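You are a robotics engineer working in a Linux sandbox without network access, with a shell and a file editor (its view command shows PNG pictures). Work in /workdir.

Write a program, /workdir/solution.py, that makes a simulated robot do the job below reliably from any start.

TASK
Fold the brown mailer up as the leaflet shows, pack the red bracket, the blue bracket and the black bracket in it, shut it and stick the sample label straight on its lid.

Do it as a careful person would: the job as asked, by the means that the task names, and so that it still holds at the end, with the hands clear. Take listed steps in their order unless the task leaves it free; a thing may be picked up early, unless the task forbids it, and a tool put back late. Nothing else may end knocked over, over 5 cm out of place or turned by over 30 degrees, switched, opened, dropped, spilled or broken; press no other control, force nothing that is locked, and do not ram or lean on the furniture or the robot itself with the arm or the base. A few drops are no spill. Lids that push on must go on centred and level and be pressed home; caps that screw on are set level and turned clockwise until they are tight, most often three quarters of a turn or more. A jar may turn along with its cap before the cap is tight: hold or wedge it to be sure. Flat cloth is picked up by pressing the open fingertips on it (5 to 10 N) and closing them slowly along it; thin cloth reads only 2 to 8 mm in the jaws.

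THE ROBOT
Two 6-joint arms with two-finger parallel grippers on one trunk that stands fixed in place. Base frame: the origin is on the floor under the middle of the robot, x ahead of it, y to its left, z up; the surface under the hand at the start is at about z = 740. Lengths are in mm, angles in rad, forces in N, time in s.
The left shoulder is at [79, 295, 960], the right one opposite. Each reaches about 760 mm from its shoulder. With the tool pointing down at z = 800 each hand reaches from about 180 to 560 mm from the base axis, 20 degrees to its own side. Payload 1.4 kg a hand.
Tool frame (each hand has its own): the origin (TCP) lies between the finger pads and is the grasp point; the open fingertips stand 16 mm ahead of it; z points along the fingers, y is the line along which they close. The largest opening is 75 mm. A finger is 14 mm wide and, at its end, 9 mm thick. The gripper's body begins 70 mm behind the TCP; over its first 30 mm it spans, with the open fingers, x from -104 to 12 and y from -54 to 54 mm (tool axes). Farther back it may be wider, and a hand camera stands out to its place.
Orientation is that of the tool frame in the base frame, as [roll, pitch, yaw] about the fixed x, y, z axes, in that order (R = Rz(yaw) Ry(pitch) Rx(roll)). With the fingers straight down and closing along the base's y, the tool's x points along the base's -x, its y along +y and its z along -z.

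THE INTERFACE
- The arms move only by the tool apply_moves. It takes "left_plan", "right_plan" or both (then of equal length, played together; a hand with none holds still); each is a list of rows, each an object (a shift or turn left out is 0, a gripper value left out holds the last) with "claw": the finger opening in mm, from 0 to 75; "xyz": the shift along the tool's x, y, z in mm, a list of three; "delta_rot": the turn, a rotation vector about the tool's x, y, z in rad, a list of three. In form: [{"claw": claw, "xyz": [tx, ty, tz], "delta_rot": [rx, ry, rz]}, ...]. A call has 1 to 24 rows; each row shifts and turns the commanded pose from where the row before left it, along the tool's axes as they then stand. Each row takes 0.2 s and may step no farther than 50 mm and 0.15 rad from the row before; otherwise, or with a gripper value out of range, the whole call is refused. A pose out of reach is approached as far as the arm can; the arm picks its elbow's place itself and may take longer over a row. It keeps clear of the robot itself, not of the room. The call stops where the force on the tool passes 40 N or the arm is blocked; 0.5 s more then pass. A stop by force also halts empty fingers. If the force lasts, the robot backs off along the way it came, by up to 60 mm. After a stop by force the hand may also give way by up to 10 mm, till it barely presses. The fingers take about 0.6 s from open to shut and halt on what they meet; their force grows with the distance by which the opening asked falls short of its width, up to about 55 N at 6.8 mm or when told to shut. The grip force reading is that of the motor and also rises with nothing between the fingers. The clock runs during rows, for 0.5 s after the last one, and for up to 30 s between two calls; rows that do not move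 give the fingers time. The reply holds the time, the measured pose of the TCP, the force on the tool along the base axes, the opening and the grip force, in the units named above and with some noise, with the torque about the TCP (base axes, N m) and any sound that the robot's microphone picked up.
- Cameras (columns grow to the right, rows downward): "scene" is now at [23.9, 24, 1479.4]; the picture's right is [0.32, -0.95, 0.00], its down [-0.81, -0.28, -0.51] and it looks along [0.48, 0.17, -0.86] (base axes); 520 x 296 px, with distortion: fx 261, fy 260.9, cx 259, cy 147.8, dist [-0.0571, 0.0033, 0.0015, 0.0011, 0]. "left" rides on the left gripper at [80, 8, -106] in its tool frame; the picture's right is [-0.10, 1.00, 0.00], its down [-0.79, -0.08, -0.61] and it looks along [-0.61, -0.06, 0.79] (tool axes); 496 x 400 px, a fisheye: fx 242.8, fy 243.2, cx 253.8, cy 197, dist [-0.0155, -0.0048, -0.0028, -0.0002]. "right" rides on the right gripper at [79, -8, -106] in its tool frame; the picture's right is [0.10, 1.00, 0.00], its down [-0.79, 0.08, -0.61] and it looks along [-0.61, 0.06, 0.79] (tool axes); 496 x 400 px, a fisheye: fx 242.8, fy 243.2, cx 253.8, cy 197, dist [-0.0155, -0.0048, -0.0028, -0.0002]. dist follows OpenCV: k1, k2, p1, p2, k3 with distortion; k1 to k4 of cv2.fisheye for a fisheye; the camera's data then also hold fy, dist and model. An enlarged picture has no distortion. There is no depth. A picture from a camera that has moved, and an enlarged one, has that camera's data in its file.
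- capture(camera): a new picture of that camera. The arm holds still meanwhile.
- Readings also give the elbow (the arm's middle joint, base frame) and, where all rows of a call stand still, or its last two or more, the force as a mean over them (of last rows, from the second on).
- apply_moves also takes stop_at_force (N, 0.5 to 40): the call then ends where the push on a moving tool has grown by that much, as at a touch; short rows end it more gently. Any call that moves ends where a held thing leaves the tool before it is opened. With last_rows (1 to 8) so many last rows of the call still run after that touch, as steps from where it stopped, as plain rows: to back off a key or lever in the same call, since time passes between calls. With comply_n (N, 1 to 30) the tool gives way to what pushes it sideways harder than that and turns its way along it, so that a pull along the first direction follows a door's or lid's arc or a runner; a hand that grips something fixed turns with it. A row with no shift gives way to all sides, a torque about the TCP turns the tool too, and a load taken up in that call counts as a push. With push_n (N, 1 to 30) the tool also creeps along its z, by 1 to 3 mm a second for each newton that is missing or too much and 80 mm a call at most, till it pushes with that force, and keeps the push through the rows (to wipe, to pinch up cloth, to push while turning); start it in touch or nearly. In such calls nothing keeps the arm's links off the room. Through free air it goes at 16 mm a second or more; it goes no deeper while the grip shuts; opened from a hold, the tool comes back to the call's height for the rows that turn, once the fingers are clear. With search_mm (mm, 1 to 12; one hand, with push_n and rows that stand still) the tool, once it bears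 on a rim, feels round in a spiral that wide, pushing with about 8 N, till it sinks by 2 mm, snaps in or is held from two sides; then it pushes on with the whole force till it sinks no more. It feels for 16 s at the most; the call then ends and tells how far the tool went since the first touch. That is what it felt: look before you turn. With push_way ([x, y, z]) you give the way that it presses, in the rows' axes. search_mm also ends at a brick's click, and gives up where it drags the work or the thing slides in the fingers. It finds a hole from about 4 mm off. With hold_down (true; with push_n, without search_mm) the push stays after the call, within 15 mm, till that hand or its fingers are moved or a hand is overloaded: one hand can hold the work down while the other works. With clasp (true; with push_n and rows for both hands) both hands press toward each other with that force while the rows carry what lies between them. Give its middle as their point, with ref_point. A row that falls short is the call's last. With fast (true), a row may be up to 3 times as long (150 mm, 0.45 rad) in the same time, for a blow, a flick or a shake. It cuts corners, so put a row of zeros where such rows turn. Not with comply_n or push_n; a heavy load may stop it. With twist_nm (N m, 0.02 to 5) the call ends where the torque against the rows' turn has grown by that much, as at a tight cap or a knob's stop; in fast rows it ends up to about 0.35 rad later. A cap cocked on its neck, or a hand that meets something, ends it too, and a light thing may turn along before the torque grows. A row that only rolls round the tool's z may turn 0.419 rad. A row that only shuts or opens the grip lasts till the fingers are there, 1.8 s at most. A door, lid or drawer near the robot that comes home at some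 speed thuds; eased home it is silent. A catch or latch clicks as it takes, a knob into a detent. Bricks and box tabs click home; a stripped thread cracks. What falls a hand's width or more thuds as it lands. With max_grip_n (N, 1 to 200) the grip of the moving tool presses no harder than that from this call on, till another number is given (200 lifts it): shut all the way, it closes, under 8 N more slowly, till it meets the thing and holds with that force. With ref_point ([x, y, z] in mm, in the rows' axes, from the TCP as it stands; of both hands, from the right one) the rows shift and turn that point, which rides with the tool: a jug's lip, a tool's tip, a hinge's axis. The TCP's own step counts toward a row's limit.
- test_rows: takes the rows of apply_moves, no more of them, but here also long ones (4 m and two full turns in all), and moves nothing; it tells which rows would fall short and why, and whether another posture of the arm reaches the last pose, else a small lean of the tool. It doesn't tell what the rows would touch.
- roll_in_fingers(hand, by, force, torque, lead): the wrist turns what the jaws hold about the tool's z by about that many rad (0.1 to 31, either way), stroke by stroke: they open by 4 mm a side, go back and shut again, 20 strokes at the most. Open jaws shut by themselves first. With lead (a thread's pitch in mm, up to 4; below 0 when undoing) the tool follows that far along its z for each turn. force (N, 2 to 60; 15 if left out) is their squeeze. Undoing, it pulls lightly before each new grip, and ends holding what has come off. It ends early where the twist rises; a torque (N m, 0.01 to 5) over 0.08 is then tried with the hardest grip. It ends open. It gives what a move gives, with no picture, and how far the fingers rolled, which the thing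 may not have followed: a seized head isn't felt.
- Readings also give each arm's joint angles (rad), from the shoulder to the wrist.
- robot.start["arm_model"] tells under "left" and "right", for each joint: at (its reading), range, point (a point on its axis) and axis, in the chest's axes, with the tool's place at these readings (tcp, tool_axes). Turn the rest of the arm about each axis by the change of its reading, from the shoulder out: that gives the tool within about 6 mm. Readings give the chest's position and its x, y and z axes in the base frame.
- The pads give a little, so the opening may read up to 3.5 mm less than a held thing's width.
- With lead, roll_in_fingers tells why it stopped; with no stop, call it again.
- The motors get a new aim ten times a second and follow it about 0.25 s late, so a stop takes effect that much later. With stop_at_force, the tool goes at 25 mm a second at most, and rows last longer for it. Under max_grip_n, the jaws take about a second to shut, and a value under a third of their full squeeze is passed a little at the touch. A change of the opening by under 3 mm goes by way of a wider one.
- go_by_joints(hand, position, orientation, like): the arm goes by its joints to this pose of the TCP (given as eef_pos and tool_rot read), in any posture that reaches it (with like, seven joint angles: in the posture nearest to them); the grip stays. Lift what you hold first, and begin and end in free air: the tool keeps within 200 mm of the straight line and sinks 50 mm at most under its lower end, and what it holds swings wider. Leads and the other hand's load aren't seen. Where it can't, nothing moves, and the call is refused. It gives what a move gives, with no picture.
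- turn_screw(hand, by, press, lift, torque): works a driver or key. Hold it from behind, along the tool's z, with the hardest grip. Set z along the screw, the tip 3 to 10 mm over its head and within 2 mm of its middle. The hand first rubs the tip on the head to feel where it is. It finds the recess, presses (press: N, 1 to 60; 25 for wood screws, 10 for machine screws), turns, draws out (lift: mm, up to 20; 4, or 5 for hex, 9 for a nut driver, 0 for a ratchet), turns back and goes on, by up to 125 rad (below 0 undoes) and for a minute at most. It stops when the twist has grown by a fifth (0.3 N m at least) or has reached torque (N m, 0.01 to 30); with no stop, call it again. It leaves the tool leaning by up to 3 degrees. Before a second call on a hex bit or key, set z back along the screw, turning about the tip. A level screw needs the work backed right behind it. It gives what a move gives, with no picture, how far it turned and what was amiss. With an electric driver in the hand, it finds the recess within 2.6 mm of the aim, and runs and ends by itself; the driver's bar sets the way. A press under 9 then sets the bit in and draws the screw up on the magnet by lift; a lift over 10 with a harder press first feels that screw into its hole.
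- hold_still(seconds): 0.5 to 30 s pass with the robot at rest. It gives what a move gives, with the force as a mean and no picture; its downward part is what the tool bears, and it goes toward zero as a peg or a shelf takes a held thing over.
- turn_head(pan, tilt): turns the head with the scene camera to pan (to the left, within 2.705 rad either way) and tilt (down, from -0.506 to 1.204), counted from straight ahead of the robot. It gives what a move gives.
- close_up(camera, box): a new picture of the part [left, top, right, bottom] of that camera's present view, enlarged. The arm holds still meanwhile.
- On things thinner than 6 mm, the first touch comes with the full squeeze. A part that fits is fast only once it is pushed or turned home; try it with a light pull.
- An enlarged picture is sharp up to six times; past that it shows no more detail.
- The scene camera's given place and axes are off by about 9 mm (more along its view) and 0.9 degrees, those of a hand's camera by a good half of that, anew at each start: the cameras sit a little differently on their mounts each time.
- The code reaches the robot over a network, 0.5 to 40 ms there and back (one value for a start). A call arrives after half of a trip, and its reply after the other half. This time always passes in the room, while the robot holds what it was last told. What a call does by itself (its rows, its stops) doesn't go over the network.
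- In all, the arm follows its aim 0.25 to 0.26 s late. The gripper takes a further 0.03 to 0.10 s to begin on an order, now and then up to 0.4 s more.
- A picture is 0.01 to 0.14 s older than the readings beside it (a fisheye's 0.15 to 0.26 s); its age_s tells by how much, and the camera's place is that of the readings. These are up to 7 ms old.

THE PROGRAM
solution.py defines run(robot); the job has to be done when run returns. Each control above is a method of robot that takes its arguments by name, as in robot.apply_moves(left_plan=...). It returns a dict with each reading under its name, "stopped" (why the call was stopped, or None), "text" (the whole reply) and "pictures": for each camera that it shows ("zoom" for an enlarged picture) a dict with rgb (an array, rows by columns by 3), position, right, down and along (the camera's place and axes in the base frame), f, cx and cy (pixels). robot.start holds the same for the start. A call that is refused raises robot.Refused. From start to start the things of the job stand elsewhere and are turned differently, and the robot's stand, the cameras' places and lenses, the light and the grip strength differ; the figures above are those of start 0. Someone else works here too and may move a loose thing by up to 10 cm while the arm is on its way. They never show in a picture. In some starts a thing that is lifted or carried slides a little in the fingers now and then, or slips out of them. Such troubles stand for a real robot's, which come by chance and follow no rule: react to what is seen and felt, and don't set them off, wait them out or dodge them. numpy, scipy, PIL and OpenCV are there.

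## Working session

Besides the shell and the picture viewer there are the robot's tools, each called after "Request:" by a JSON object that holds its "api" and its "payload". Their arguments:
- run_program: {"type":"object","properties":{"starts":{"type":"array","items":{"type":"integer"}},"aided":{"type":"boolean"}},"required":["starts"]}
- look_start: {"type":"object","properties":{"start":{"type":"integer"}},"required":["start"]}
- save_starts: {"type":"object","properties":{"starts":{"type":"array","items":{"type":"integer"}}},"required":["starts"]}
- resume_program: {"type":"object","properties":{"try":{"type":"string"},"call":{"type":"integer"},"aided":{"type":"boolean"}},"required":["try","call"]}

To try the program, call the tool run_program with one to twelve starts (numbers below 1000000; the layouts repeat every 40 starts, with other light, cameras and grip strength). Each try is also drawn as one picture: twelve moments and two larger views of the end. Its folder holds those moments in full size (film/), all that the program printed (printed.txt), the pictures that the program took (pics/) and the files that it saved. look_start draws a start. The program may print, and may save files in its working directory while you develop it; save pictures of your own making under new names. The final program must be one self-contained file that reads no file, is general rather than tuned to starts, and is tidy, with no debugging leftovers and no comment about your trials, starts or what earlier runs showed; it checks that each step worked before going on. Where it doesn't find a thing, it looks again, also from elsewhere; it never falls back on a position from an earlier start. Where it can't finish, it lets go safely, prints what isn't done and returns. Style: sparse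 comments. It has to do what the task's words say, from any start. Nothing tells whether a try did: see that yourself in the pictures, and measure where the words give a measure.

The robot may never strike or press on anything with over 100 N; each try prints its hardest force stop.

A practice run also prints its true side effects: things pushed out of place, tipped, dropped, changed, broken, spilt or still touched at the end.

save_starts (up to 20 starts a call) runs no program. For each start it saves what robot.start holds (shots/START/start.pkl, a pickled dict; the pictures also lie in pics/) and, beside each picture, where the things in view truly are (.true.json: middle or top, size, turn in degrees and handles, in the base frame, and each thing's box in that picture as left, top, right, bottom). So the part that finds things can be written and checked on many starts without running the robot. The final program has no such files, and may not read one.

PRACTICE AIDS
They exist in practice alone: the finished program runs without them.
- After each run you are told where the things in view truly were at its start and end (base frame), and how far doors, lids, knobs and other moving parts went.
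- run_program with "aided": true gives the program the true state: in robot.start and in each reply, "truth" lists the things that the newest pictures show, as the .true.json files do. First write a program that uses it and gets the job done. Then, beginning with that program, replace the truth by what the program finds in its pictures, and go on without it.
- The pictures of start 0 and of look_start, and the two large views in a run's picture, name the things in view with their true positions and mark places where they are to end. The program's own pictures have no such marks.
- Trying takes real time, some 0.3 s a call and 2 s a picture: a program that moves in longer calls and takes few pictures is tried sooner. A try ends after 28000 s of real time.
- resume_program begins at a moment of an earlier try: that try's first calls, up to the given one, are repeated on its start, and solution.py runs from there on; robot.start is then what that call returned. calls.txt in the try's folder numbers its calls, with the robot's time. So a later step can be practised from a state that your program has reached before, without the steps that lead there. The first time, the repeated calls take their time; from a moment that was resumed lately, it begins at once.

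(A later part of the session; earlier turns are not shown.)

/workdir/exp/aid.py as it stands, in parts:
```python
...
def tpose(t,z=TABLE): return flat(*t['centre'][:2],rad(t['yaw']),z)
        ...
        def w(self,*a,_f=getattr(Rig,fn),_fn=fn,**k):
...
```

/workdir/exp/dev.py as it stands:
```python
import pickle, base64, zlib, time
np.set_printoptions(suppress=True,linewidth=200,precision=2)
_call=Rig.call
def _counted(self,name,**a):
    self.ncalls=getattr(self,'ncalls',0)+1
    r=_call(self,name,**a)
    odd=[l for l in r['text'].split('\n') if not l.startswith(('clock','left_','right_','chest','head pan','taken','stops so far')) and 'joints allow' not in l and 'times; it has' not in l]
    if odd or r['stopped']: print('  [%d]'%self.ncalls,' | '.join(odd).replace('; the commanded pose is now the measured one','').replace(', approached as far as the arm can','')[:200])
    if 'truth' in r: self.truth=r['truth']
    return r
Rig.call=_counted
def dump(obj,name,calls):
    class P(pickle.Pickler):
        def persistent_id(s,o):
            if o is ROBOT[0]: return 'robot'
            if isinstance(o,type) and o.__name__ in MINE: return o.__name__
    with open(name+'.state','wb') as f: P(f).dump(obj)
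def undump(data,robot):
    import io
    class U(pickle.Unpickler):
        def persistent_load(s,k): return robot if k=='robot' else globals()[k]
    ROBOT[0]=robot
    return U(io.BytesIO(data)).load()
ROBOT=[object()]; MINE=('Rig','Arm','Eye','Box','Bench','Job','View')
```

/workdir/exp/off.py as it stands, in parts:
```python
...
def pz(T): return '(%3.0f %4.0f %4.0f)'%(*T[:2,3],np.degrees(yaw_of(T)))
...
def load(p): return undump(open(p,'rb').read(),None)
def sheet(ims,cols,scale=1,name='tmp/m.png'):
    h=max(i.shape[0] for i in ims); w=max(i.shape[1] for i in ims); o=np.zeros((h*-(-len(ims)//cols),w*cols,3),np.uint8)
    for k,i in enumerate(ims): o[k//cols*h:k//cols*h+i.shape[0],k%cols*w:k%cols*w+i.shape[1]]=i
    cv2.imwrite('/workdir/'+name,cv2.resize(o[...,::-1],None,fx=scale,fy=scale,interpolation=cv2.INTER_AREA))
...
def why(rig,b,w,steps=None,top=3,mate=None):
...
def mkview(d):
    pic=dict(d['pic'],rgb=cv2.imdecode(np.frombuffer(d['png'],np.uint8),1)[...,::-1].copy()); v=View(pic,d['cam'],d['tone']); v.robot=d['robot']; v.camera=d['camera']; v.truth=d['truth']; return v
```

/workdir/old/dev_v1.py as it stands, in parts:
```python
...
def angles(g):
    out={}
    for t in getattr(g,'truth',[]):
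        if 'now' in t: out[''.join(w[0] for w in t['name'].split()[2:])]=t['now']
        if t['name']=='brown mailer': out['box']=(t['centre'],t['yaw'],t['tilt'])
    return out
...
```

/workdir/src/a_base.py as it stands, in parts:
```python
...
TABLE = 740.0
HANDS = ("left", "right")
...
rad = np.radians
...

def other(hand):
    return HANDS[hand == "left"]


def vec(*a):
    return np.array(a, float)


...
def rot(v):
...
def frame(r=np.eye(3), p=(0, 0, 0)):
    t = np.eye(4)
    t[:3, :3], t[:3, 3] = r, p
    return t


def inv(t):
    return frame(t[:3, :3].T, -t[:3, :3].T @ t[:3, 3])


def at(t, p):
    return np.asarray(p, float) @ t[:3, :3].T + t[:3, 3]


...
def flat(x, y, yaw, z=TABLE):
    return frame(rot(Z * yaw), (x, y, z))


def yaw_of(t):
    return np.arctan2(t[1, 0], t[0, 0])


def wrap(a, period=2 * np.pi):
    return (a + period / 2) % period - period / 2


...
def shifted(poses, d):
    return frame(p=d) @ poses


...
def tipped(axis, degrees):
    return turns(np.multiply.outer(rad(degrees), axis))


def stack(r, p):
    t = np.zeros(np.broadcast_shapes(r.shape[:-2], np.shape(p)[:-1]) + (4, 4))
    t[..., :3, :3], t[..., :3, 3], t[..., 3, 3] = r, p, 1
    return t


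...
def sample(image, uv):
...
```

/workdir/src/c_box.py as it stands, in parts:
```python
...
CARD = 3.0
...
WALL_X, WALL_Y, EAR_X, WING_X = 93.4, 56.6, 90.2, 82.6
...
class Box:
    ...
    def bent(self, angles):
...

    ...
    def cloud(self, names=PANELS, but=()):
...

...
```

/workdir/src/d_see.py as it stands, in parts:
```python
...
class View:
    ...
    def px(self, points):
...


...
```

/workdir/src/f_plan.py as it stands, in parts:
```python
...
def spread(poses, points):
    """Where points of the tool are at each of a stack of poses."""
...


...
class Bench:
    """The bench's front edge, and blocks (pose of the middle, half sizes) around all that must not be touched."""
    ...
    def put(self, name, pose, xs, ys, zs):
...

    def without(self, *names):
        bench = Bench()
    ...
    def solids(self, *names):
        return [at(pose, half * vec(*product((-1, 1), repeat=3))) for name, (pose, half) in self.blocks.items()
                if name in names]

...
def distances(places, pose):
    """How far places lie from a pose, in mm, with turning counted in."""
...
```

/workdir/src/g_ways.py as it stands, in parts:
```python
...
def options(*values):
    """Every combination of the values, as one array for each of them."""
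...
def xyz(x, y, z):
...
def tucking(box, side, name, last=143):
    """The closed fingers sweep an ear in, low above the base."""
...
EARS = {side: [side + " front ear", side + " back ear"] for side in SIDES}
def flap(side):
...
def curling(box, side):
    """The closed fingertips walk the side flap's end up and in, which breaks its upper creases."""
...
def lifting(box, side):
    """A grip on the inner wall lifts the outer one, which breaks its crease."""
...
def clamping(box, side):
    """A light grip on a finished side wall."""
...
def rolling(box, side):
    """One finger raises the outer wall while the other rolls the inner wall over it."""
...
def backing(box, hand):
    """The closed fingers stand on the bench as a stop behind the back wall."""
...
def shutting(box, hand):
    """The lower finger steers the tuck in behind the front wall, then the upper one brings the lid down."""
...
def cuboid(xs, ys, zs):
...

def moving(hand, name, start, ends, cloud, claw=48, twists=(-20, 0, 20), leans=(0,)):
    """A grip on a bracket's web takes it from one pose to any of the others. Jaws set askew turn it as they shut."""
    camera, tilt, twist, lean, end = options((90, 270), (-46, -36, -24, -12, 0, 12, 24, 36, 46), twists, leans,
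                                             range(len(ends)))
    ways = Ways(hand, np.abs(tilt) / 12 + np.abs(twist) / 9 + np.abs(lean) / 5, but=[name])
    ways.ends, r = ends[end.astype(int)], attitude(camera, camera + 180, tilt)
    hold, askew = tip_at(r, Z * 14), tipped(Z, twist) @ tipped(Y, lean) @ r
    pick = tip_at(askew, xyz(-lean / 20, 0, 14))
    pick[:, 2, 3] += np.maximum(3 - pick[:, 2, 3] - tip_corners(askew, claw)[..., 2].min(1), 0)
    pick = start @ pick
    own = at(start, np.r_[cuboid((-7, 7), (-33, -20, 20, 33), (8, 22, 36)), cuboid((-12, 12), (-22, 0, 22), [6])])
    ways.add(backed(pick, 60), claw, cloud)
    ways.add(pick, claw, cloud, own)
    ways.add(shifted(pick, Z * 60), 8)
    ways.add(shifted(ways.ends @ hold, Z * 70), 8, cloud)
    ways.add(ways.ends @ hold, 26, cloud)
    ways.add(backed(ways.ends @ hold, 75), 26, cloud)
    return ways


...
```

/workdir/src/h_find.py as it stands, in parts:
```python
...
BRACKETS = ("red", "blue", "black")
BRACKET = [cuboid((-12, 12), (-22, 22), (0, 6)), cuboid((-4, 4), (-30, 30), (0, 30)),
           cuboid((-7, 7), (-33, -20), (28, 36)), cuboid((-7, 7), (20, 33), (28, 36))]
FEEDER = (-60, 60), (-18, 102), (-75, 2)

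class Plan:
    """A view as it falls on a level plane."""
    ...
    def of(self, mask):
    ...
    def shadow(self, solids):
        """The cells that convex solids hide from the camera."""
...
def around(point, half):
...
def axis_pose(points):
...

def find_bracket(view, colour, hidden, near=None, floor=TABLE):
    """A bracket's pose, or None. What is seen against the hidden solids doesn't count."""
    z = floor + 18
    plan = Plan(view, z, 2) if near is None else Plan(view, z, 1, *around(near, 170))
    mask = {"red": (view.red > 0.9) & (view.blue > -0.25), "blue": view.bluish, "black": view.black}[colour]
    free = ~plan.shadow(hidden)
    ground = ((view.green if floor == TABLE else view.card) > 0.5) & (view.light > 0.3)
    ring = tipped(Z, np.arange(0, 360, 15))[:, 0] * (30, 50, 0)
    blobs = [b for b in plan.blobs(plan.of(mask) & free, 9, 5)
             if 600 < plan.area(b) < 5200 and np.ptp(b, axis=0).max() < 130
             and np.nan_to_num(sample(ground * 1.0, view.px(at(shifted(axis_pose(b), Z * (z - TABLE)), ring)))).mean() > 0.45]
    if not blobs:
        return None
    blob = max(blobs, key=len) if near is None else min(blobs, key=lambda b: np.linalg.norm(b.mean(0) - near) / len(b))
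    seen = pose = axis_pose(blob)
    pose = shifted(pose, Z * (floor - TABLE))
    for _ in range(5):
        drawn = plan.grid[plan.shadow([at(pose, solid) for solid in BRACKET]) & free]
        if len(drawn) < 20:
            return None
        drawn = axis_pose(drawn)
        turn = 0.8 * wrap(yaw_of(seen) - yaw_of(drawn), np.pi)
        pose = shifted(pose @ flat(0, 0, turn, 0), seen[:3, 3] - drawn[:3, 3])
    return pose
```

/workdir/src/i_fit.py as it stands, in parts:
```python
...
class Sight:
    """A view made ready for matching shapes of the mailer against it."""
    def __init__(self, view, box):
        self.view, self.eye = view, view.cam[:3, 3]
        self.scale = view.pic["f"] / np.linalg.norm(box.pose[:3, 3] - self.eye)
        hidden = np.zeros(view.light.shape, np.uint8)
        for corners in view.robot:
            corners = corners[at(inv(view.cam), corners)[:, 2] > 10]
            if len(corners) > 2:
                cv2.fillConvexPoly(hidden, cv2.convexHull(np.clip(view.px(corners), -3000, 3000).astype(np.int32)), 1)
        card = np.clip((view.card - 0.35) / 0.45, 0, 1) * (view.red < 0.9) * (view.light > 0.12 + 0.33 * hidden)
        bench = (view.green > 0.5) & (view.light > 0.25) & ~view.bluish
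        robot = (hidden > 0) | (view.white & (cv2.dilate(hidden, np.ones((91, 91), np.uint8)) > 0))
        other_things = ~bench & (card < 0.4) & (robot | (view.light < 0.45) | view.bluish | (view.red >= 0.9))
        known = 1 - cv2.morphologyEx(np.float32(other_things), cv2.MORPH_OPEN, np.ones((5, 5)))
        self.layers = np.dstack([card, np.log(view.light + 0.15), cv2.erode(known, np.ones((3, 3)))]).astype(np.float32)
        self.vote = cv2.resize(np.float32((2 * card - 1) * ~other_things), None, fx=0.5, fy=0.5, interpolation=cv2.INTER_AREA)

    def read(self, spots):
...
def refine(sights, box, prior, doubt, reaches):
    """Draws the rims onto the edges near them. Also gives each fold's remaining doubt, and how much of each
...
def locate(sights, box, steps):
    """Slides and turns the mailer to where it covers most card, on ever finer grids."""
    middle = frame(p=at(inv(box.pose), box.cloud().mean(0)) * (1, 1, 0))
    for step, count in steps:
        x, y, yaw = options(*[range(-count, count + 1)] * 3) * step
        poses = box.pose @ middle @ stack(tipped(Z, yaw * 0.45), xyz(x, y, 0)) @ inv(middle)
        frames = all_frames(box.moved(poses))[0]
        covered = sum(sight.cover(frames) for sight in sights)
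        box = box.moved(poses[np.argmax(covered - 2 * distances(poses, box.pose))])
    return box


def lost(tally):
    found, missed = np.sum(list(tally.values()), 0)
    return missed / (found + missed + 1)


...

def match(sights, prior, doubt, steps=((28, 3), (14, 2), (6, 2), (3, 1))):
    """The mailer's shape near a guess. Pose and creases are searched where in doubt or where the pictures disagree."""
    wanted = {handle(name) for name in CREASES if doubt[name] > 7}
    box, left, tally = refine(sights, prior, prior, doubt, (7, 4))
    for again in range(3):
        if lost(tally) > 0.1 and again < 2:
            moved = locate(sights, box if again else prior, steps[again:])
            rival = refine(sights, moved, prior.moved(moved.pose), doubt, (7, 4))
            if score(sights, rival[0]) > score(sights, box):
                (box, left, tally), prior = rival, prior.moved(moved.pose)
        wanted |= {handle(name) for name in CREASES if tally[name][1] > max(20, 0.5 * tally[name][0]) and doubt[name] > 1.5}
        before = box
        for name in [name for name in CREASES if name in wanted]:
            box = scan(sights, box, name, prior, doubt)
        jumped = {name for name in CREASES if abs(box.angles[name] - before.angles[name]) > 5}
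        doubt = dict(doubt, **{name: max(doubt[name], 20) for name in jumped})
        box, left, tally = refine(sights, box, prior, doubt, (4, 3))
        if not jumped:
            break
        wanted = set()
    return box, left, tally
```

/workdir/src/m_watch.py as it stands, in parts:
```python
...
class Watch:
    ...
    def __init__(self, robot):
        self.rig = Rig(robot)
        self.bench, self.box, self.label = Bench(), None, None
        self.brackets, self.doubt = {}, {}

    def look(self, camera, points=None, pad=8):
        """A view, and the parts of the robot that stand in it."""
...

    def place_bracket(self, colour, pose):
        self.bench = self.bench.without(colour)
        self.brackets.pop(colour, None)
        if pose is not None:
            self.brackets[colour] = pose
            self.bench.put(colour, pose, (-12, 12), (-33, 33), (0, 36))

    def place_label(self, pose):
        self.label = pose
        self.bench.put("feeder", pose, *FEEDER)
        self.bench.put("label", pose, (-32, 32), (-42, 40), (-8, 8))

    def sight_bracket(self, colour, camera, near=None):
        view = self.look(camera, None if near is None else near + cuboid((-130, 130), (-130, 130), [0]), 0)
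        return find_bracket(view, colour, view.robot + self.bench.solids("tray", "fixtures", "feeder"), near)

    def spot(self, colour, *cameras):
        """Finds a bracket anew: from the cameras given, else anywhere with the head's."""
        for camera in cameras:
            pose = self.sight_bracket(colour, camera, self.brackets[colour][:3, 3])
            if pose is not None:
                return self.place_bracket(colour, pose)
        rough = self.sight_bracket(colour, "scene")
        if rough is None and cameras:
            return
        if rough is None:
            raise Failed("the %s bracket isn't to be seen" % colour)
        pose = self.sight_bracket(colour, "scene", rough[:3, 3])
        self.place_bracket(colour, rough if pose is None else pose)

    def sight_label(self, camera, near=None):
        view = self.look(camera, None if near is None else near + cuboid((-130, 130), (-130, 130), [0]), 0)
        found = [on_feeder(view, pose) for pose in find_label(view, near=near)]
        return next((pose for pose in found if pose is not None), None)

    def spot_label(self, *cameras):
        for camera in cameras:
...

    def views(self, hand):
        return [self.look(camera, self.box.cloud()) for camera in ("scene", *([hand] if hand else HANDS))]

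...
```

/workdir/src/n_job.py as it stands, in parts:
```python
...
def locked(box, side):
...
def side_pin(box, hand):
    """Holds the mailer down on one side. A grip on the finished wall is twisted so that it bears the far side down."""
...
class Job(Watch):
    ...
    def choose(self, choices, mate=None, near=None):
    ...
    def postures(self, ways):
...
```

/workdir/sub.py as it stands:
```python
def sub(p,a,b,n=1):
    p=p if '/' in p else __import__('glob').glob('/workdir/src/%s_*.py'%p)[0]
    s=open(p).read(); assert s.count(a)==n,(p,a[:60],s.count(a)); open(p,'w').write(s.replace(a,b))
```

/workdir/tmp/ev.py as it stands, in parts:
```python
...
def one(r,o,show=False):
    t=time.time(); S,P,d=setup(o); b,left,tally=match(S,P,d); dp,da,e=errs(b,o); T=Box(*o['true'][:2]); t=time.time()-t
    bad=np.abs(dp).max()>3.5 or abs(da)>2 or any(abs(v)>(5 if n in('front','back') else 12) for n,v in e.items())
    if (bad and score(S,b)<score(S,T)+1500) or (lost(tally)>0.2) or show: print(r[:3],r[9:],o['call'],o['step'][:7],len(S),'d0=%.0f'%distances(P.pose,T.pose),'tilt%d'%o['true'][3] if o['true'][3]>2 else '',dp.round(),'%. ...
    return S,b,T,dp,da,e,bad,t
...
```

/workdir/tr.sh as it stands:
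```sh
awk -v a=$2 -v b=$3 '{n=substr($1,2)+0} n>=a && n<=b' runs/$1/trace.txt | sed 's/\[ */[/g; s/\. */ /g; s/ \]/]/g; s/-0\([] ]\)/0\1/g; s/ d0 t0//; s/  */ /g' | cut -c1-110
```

View /workdir/tmp/m.png

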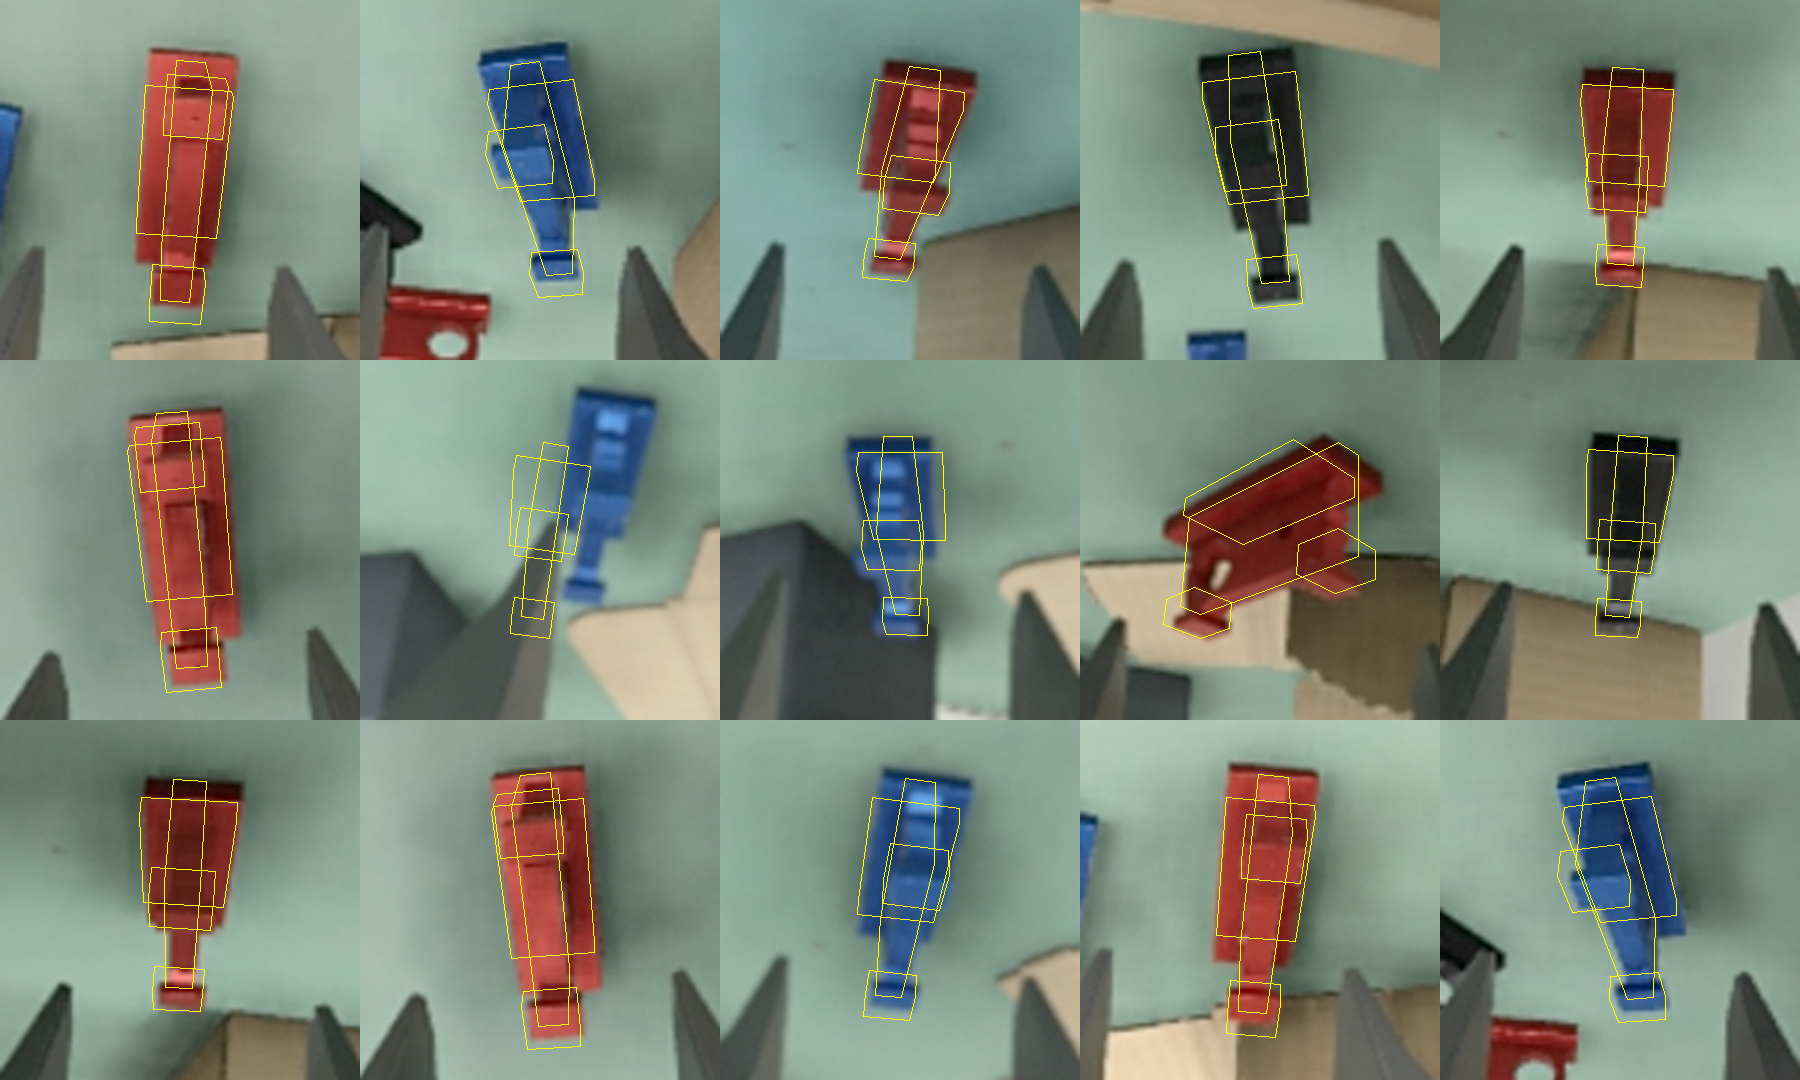

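```bash
cd /workdir; bash tr.sh 128_start6 702 727; cat > tmp/t5.py <<'E'
exec(open('/workdir/exp/off.py').read())
j=load('runs/128_start6/s727.state'); b=j.box
print({k:round(v) for k,v in b.angles.items()}, {k:v[0][:2,3].round() for k,v in j.bench.blocks.items()})
for h in HANDS:
    print('clamp',h); why(j.rig,j.bench,clamping(b,h))
    print('shut',h); why(j.rig,j.bench,shutting(b,h),top=2)
    print('back',h); why(j.rig,j.bench,backing(b,h),top=2)
E
OMP_NUM_THREADS=1 python3 tmp/t5.py
```

```text
#708 m l [-124 95 112] err [1 -1 -1] [0 0 -1] w39 6/40 g0 F2 
#709 m l [-38 55 119] err [5 0 1] [0 0 -1] w39 7/40 g0 F3 
#710 m l [-40 58 117] err [3 -9 1] [-1 0 -2] w8 1/0 g54 F5 
#711 w l [-40 58 117] err [3 -9 1] [-1 0 -2] w8 1/0 g54 F5 
#712 m r [34 40 117] err [0 -1 1] [0 0 0] w62 5/62 g0 F3 
#713 m r [88 48 160] err [0 -1 1] [0 0 0] w62 4/62 g0 F2 
#716 m l [-38 24 98] err [5 0 -5] [0 1 -1] w7 5/0 g50 F4 
#717 w l [-38 24 97] err [5 0 -5] [0 1 -1] w7 5/0 g50 F5 
#718 m l [-38 38 110] err [5 0 -2] [0 0 -1] w7 3/0 g50 F0 
#719 m l [-42 22 100] err [1 4 -4] [0 1 0] w62 5/62 g0 F2 
#720 m l [-91 -6 143] err [1 5 -2] [0 1 0] w62 5/62 g0 F3 
{'front': 85, 'back': 85, 'lid': 27, 'tuck': 54, 'left outer': 90, 'left top': 80, 'left inner': 99, 'left front ear': 90, 'left back ear': 90, 'left wing': 103, 'right outer': 90, 'right top': 82, 'right inner': 97, 'right front ear': 90, 'right back ear': 90, 'right wing': 103} {'left wall': array([ 500., 1020.]), 'back wall': array([1215.,    0.]), 'leaflet 0': array([1106.,   12.]), 'leaflet 1': array([1112., -556.]), 'tray': array([ 476., -425.]), 'fixtures': array([  470., -1018.]), 'feeder': array([ 656., -152.]), 'label': array([ 614., -164.])}
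clamp left
   reachable 15 of 30
    18 {'own': -3} z [ 0.74 -0.02 -0.67] x [-0.67  0.02 -0.74]
    8 {'trunk': -1, 'own': -5} z [ 0.74 -0.02 -0.67] x [-0.67  0.02 -0.74]
    28 {'own': -12} z [ 0.74 -0.02 -0.67] x [-0.67  0.02 -0.74]
shut left
   reachable 84 of 200
    3 {} z [ 0.47 -0.56 -0.68] x [ 0.4   0.82 -0.41]
    2 {} z [ 0.47 -0.56 -0.68] x [ 0.4   0.82 -0.41]
back left
   reachable 506 of 1413
    1262 {'own': 0} z [-0.02 -0.71 -0.71] x [-0.97 -0.15  0.18]
    1251 {'own': 0} z [-0.02 -0.57 -0.82] x [-0.97 -0.18  0.15]
clamp right
   reachable 9 of 30
    4 {'own': -23} z [ 0.41 -0.01 -0.91] x [-0.91  0.03 -0.41]
    22 {'own': -32} z [ 0.21 -0.01 -0.98] x [-0.98  0.03 -0.21]
    20 {'own': -32} z [ 0.  0. -1.] x [-1.    0.03  0.  ]
shut right
   reachable 56 of 200
    12 {} z [ 0.71 -0.18 -0.68] x [ 0.16 -0.9   0.41]
    9 {} z [ 0.66 -0.32 -0.68] x [-0.03 -0.91  0.41]
back right
   reachable 661 of 1413
    1072 {'own': 3, 'label': 6} z [-0.27  0.5  -0.82] x [0.1  0.86 0.5 ]
    1100 {'own': 3, 'tray': 9, 'label': 7} z [-0.27  0.5  -0.82] x [-0.15  0.82  0.55]
```

```bash
cd /workdir; python3 - <<'E'
from sub import sub
# ---- brackets
sub('h','''BRACKET = [cuboid((-12, 12), (-22, 22), (0, 6)), cuboid((-4, 4), (-30, 30), (0, 30)),
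           cuboid((-7, 7), (-33, -20), (28, 36)), cuboid((-7, 7), (20, 33), (28, 36))]
''','''''')
s=open('src/h_find.py').read()
a=s.index('def find_bracket')
s=s[:a]+'''def hue(view, colour):
    return {"red": (view.red > 0.9) & (view.blue > -0.25), "blue": view.bluish, "black": view.black}[colour]


def find_bracket(view, colour, hidden, near=None, floor=TABLE):
    """A bracket's rough pose, or None. What is seen against the hidden solids doesn't count."""
    z = floor + 18
    plan = Plan(view, z, 2) if near is None else Plan(view, z, 1.5, *around(near, 170))
    ground = ((view.green > 0.5) | (view.card > 0.6)) & (view.light > 0.2)
    ring = tipped(Z, np.arange(0, 360, 15))[:, 0] * (34, 54, 0)
    blobs = [b for b in plan.blobs(plan.of(hue(view, colour)) & ~plan.shadow(hidden), 9, 7)
             if 500 < plan.area(b) < 5600 and np.ptp(b, axis=0).max() < 130
             and np.nan_to_num(sample(ground * 1.0, view.px(at(shifted(axis_pose(b), Z * (z - TABLE)), ring)))).mean() > 0.4]
    if not blobs:
        return None
    blob = max(blobs, key=len) if near is None else min(blobs, key=lambda b: np.linalg.norm(b.mean(0) - near) / len(b))
    return shifted(axis_pose(blob), Z * (floor - TABLE))


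def drawn(view, solids):
    mask = np.zeros(view.light.shape, np.uint8)
    for corners in solids:
        corners = corners[at(inv(view.cam), corners)[:, 2] > 10]
        if len(corners) > 2:
            cv2.fillConvexPoly(mask, cv2.convexHull(np.clip(view.px(corners), -3000, 3000).astype(np.int32)), 1)
    return mask


def fit_bracket(views, colour, rough, hidden):
    """Matches a bracket's silhouette, standing or lying. Gives its pose, whether it lies, and the share of it seen."""
    windows = []
    for view in views:
        corner = np.clip(view.px(rough[:3, 3] + Z * 18), -999, 999).astype(int) - 110
        own = hue(view, colour) & (drawn(view, view.robot + hidden * (colour == "black")) == 0)
        ground = (((view.green > 0.5) & ~view.bluish) | ((view.card > 0.6) & (view.red < 0.8))) & (view.light > 0.3)
        vote = cv2.warpAffine(np.float32(own) - (ground & ~own), np.c_[np.eye(2), -corner], (220, 220))
        windows.append((view, corner, vote))

    def votes(poses, shape):
        total = np.zeros((len(poses), 2))
        for view, corner, vote in windows:
            pixels_ = np.int32(8 * np.clip(view.px(spread(poses[:, None], shape)) - corner, -999, 999))
            for k, solids in enumerate(pixels_):
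                mask = np.zeros(vote.shape, np.uint8)
                for solid in solids:
                    cv2.fillConvexPoly(mask, cv2.convexHull(solid), 1, shift=3)
                total[k] += cv2.sumElems(vote * mask)[0], cv2.countNonZero(mask)
        return total

    fits, grid = [], options(*[range(-2, 3)] * 3)
    for lies, turn in ((False, 0), (True, 0), (True, np.pi)):
        pose = rough @ flat(0, 0, turn, 0)
        for x, y, yaw in np.multiply.outer((6, 2.5, 1), grid):
            poses = pose @ stack(tipped(Z, yaw * 2), xyz(x, y * 1.5, 0))
            gain, area = votes(poses, BRACKET[lies]).T
            k = np.argmax(gain - 0.1 * area - 0.5 * np.hypot(x, y))
            pose = poses[k]
        fits.append(((gain[k] - 0.1 * area[k]) * (0.93 if lies else 1), pose, lies, gain[k] / max(area[k], 1)))
    return max(fits, key=lambda fit: fit[0])[1:]
'''
open('src/h_find.py','w').write(s)
sub('g','''def moving(''','''STANDING = np.array([cuboid((-12, 12), (-33, 33), (0, 5)), cuboid((-4, 4), (-29, 29), (0, 30)),
                     cuboid((-7, 7), (-31, -21), (31, 36)), cuboid((-7, 7), (21, 31), (31, 36))])
BRACKET = {False: STANDING, True: at(frame(rot(Y * rad(99)), (-16, 0, 12)), STANDING)}


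def moving(''')
sub('i','''        hidden = np.zeros(view.light.shape, np.uint8)
        for corners in view.robot:
            corners = corners[at(inv(view.cam), corners)[:, 2] > 10]
            if len(corners) > 2:
                cv2.fillConvexPoly(hidden, cv2.convexHull(np.clip(view.px(corners), -3000, 3000).astype(np.int32)), 1)
''','''        hidden = drawn(view, view.robot)
''')
E
cat > tmp/bv2.py <<'E'
exec(open('/workdir/exp/off.py').read())
D=pickle.load(open('tmp/br.pkl','rb')); E=[]; ims=[]; t0=time.time()
for r,o in D:
    v=o['views'][0]; c=o['args'][0]; near=o['args'][2] if len(o['args'])>2 else None
    t=[t for t in v['truth'] if t['name']==c+' bracket']
    if not t or near is None or o['gauge'] is None: continue
    v=mkview(v); P=o['gauge']@tpose(t[0]); b=Bench(); b.blocks=o['blocks']; hid=b.solids('tray','fixtures','feeder')
    p=find_bracket(v,c,v.robot+hid*(c!='red'),near)
    if p is None: print(r,o['call'],c,v.camera,'none'); p,lies,q=P,False,0
    else: p,lies,q=fit_bracket([v],c,p,hid)
    e=inv(P)@p; a=np.degrees(wrap(yaw_of(e),np.pi)); E.append([*e[:2,3],a,q])
    if np.abs(e[:2,3]).max()>3.5 or abs(a)>6 or lies or t[0]['tilt']>5 or q<0.6:
        print(r,o['call'],c,v.camera,e[:2,3].round(),a.round(),lies,t[0]['tilt'],'%.2f'%q)
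        k=3; cc=v.px(P[:3,3]+Z*18).astype(int); im=cv2.resize(np.pad(v.pic['rgb'],((70,70),(70,70),(0,0)))[cc[1]+10:cc[1]+130,cc[0]+10:cc[0]+130],None,fx=k,fy=k)
        for s in BRACKET[lies]: cv2.polylines(im,[cv2.convexHull(np.int32((v.px(at(p,s))-cc+60.5)*k))],True,(255,255,0),1)
        ims.append(im)
print(len(E),np.percentile(np.abs(E),[10,50,90],0),(time.time()-t0)/len(E)); sheet(ims[:15],5,0.8)
E
OMP_NUM_THREADS=1 python3 tmp/bv2.py
```

```text
124_start6 720 blue scene none
124_start6 720 blue scene [0. 0.] 0.0 False 0 0.00
127_start12 540 black scene [-0. -0.] 2.0 False 0 0.58
127_start12 542 black right [0. 1.] 3.0 False 0 0.41
127_start16 552 blue right none
127_start16 552 blue right [0. 0.] 0.0 False 0 0.00
127_start16 553 blue scene none
127_start16 553 blue scene [0. 0.] 0.0 False 0 0.00
127_start16 571 red right [ 0. -6.] -1.0 False 0 0.69
127_start2 267 blue right [-15. -23.] 2.0 False 0 0.69
127_start2 269 blue right [3. 4.] -3.0 False 0 0.39
127_start2 271 blue right [3. 4.] -1.0 False 0 0.85
127_start9 435 red right [-4.  5.] 3.0 False 0 0.73
127_start9 436 red scene none
127_start9 436 red scene [0. 0.] 0.0 False 0 0.00
128_start16 556 blue right none
128_start16 556 blue right [0. 0.] 0.0 False 0 0.00
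128_start16 557 blue scene [-1. -1.] 0.0 False 0 0.38
128_start6 577 black scene [-3. -0.] 1.0 False 0 0.37
128_start6 594 black scene [-3. -1.] -1.0 False 0 0.38
128_start6 612 red right [-2.  4.] -1.0 False 0 0.75
128_start9 703 red right [-0.  7.] 3.0 False 0 0.76
128_start9 718 black scene [ 2. -4.] -1.0 False 0 0.78
128_start9 720 black right [ 0. -6.] 3.0 False 0 0.77
69 [[0.13 0.09 0.03 0.38]
 [1.09 1.06 0.83 0.74]
 [2.8  3.67 2.67 0.81]] 0.20777405517688696
```

View /workdir/tmp/m.png

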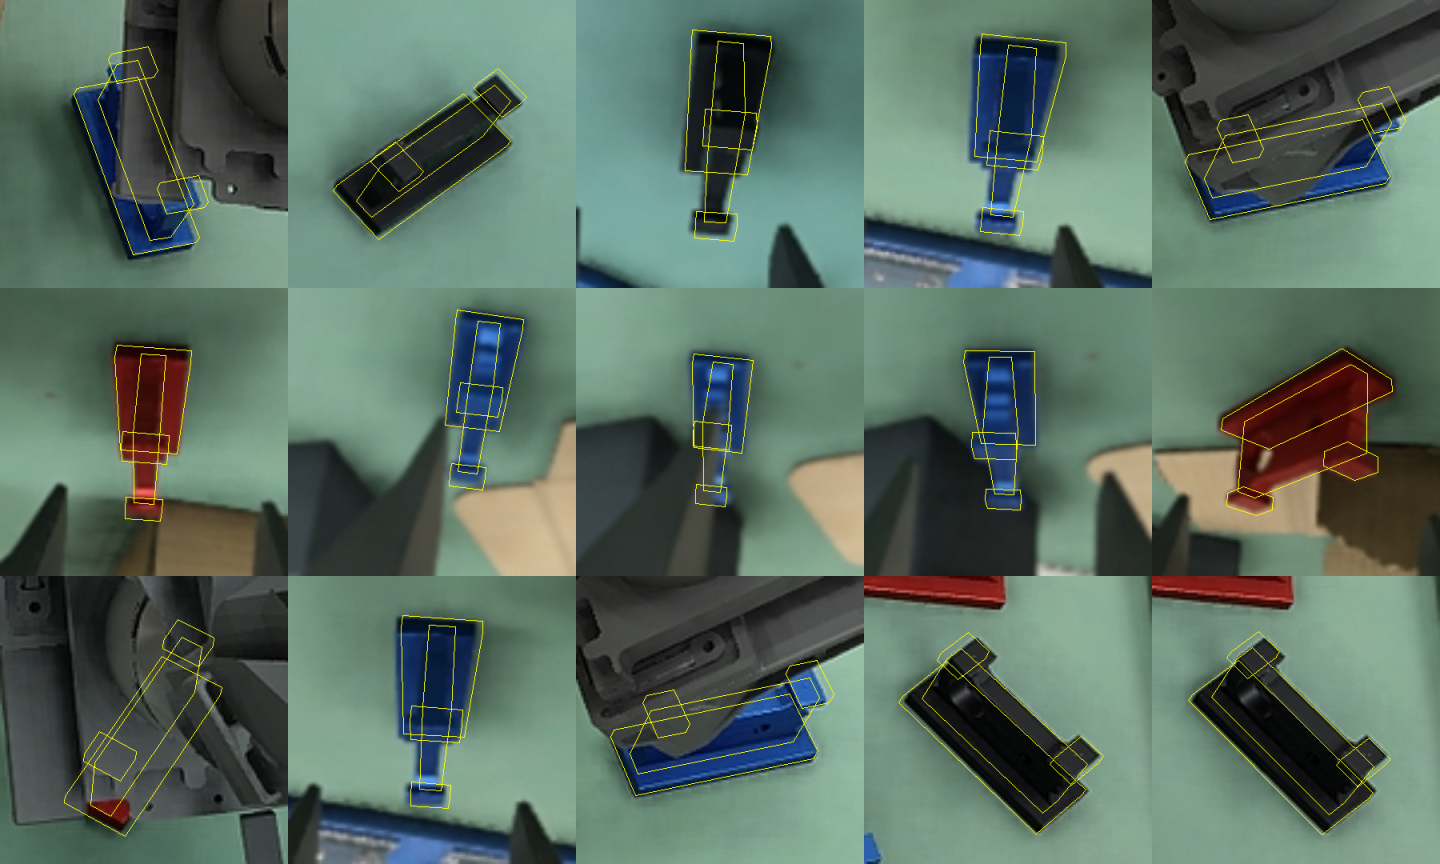

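```bash
cd /workdir; python3 - <<'E'
from sub import sub
sub('f','''        return [at(pose, half * vec(*product((-1, 1), repeat=3))) for name, (pose, half) in self.blocks.items()
                if name in names]''','''        return [np.maximum(at(pose, half * vec(*product((-1, 1), repeat=3))), (-9999, -9999, TABLE))
                for name, (pose, half) in self.blocks.items() if name in names]''')
sub('h','''        own = hue(view, colour) & (drawn(view, view.robot + hidden * (colour == "black")) == 0)
''','''        own = hue(view, colour) & (drawn(view, hidden) == 0)
''')
sub('h','''        vote = cv2.warpAffine(np.float32(own) - (ground & ~own), np.c_[np.eye(2), -corner], (220, 220))
''','''        vote = (np.float32(own) - (ground & ~own)) * (drawn(view, view.robot) == 0)
        vote = cv2.warpAffine(vote, np.c_[np.eye(2), -corner], (220, 220))
''')
s=open('src/m_watch.py').read()
a=s.index('    def place_bracket'); b=s.index('    def place_label')
s=s[:a]+'''    def in_box(self, pose):
        return (np.abs(at(inv(self.box.pose), pose[:3, 3])[:2]) < (WALL_X, WALL_Y)).all()

    def place_bracket(self, colour, pose, lies=False):
        self.bench = self.bench.without(colour)
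        self.brackets[colour], self.lies[colour] = pose, lies
        if not self.in_box(pose):
            self.bench.put(colour, pose, *np.c_[BRACKET[lies].min((0, 1)), BRACKET[lies].max((0, 1))])

'''+s[b:]
a=s.index('    def sight_bracket'); b=s.index('    def sight_label')
s=s[:a]+'''    def sight_bracket(self, colour, camera, near=None):
        """A bracket's pose and whether it lies on its side, or None."""
        view = self.look(camera, None if near is None else near + cuboid((-130, 130), (-130, 130), [0]), 0)
        hidden = self.bench.solids("tray", "fixtures", "feeder") * (colour != "red")
        rough = find_bracket(view, colour, view.robot + hidden, near)
        if rough is None:
            return None
        if self.in_box(rough):
            rough = shifted(rough, Z * CARD)
            view.robot += [self.box.cloud([name]) for name in ("front", "left inner", "right inner")]
        *found, share = fit_bracket([view], colour, rough, hidden)
        return found if share > 0.2 else None

    def spot(self, colour, *cameras):
        """Finds a bracket anew: from the cameras given, else anywhere with the head's. Tells whether it was seen."""
        for camera in (*cameras, None):
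            near = self.brackets[colour] if camera else (self.sight_bracket(colour, "scene") or [None])[0]
            found = None if near is None else self.sight_bracket(colour, camera or "scene", near[:3, 3])
            if found:
                self.place_bracket(colour, *found)
                return True
        return False

'''+s[b:]
a=s.index('    def views')
s=s[:a]+'''    def views(self, hand, pad=8):
        return [self.look(camera, self.box.cloud(), pad) for camera in ("scene", *([hand] if hand else HANDS))]

    def observe(self, hand=None):
        """Reads the mailer's pose and folds from the head's camera and from a hand's, or both hands'."""
        doubt = {name: self.doubt.get(name, 3) for name in CREASES}
        for side in self.locked:
            doubt.update(dict.fromkeys(flap(side) + EARS[side], 1))
        for pad, reach in ((8, 3), (50, 5), (300, 6)):
            box, left, tally = match([Sight(view, self.box) for view in self.views(hand, pad)], self.box, doubt, reach)
            moved = distances(box.pose, self.box.pose)
            if lost(tally) < 0.3:
                self.box, self.doubt = box, {name: d for name, d in left.items() if d > 7}
                if moved < 35 and pad < 300:
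                    return
        if lost(tally) >= 0.3:
            raise Lost("the mailer doesn't lie on the bench as it should")
'''
s=s.replace('self.brackets, self.doubt = {}, {}','self.brackets, self.lies, self.doubt, self.locked = {}, {}, {}, []')
open('src/m_watch.py','w').write(s)
sub('i','''def match(sights, prior, doubt, steps=((28, 3), (14, 2), (6, 2), (3, 1))):''','''def match(sights, prior, doubt, reach):''')
sub('i','''    box, left, tally = refine(sights, prior, prior, doubt, (7, 4))
''','''    steps = (28, reach), (14, 2), (6, 2), (3, 1)
    box, left, tally = refine(sights, prior, prior, doubt, (7, 4))
''')
sub('i','''        x, y, yaw = options(*[range(-count, count + 1)] * 3) * step
''','''        x, y, yaw = options(*[range(-n, n + 1) for n in (count, count, min(count, 3))]) * step
''')
sub('i','return missed / (found + missed + 1)','return (missed + 20) / (found + missed + 20)')
sub('tmp/ev.py','match(S,P,d)','match(S,P,d,3)')
sub('a','''def other(hand):''','''class Lost(Failed):
    """The mailer isn't seen lying on the bench."""


def other(hand):''')
E
cat > tmp/t5.py <<'E'
exec(open('/workdir/exp/off.py').read())
j=load('runs/128_start38/s546.state'); b=j.box
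print(pz(b.pose),{k:v[0][:2,3].round() for k,v in j.bench.blocks.items()})
m=j.postures(rolling(b,'right')); w=side_pin(b,'left'); why(j.rig,j.bench,w,mate=m); print(j.choose([w],m).room, w.way, j.choose([w]).room)
for s in ('right','left'):
  for P in (flat(420,205,rad(-100)),flat(420,130,rad(-90)),flat(420,50,rad(-90)),flat(400,0,rad(-90)),flat(420,0,rad(-100))):
    c=b.moved(P).bent({n:0 for n in EARS['right']}); o=[]
    if s=='left': c=locked(c,'right').bent({n:0 for n in EARS['left']+flap('left')})
    be=j.bench.without(*BRACKETS); r=rolling(c,s).choose(j.rig,be); m=postures(j.rig[s],r.legs); w=side_pin(c,other(s)).choose(j.rig,be,m); m=postures(j.rig[other(s)],w.legs[1:])
    print(s,pz(P),'roll %.0f pin %.0f'%(r.room,w.room),['%.0f/%.0f'%(x.choose(j.rig,be).room,x.choose(j.rig,be,m).room) for x in (tucking(c,s,EARS[s][0]),tucking(c.bent({EARS[s][0]:85}),s,EARS[s][1]),curling(c,s),lifting(c,s))])
E
OMP_NUM_THREADS=1 python3 tmp/t5.py
```

```text
(422 203 -100) {'left wall': array([ 500., 1020.]), 'back wall': array([1197.,    0.]), 'leaflet 0': array([1088., -556.]), 'leaflet 1': array([1088.,   16.]), 'tray': array([ 430., -427.]), 'fixtures': array([  428., -1018.]), 'feeder': array([ 620., -122.]), 'label': array([ 577., -119.]), 'red': array([ 321., -169.]), 'blue': array([ 440., -271.]), 'black': array([ 411., -166.])}
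   reachable 10 of 30
    12 {'own': -9, 'mate': -9} z [ 0.2  -0.04 -0.98] x [-0.96  0.18 -0.21]
    2 {'own': 4, 'mate': -15} z [ 0.2  -0.04 -0.98] x [-0.96  0.18 -0.21]
    0 {'own': -16, 'mate': 4} z [ 0.  0. -1.] x [-0.98  0.18  0.  ]
-1.1575960049183025 2 13.286083221435547
right (420 205 -100) roll 22 pin -1 ['7/7', '1/1', '26/26', '21/21']
right (420 130 -90) roll 23 pin 4 ['11/11', '-1/-1', '26/26', '34/34']
right (420 50 -90) roll 25 pin 3 ['9/9', '0/0', '26/26', '30/30']
right (400 0 -90) roll 47 pin 5 ['4/4', '4/4', '26/26', '22/22']
right (420 0 -100) roll 19 pin 5 ['2/2', '4/4', '11/11', '-99/-99']
left (420 205 -100) roll -58 pin -1 ['11/12', '4/0', '21/21', '-76/-76']
left (420 130 -90) roll 18 pin 8 ['11/11', '4/4', '21/21', '13/13']
left (420 50 -90) roll 47 pin 8 ['7/7', '4/4', '21/21', '37/37']
left (400 0 -90) roll 49 pin 4 ['6/6', '4/4', '21/21', '23/23']
left (420 0 -100) roll 49 pin 7 ['7/7', '4/4', '21/21', '33/33']
```

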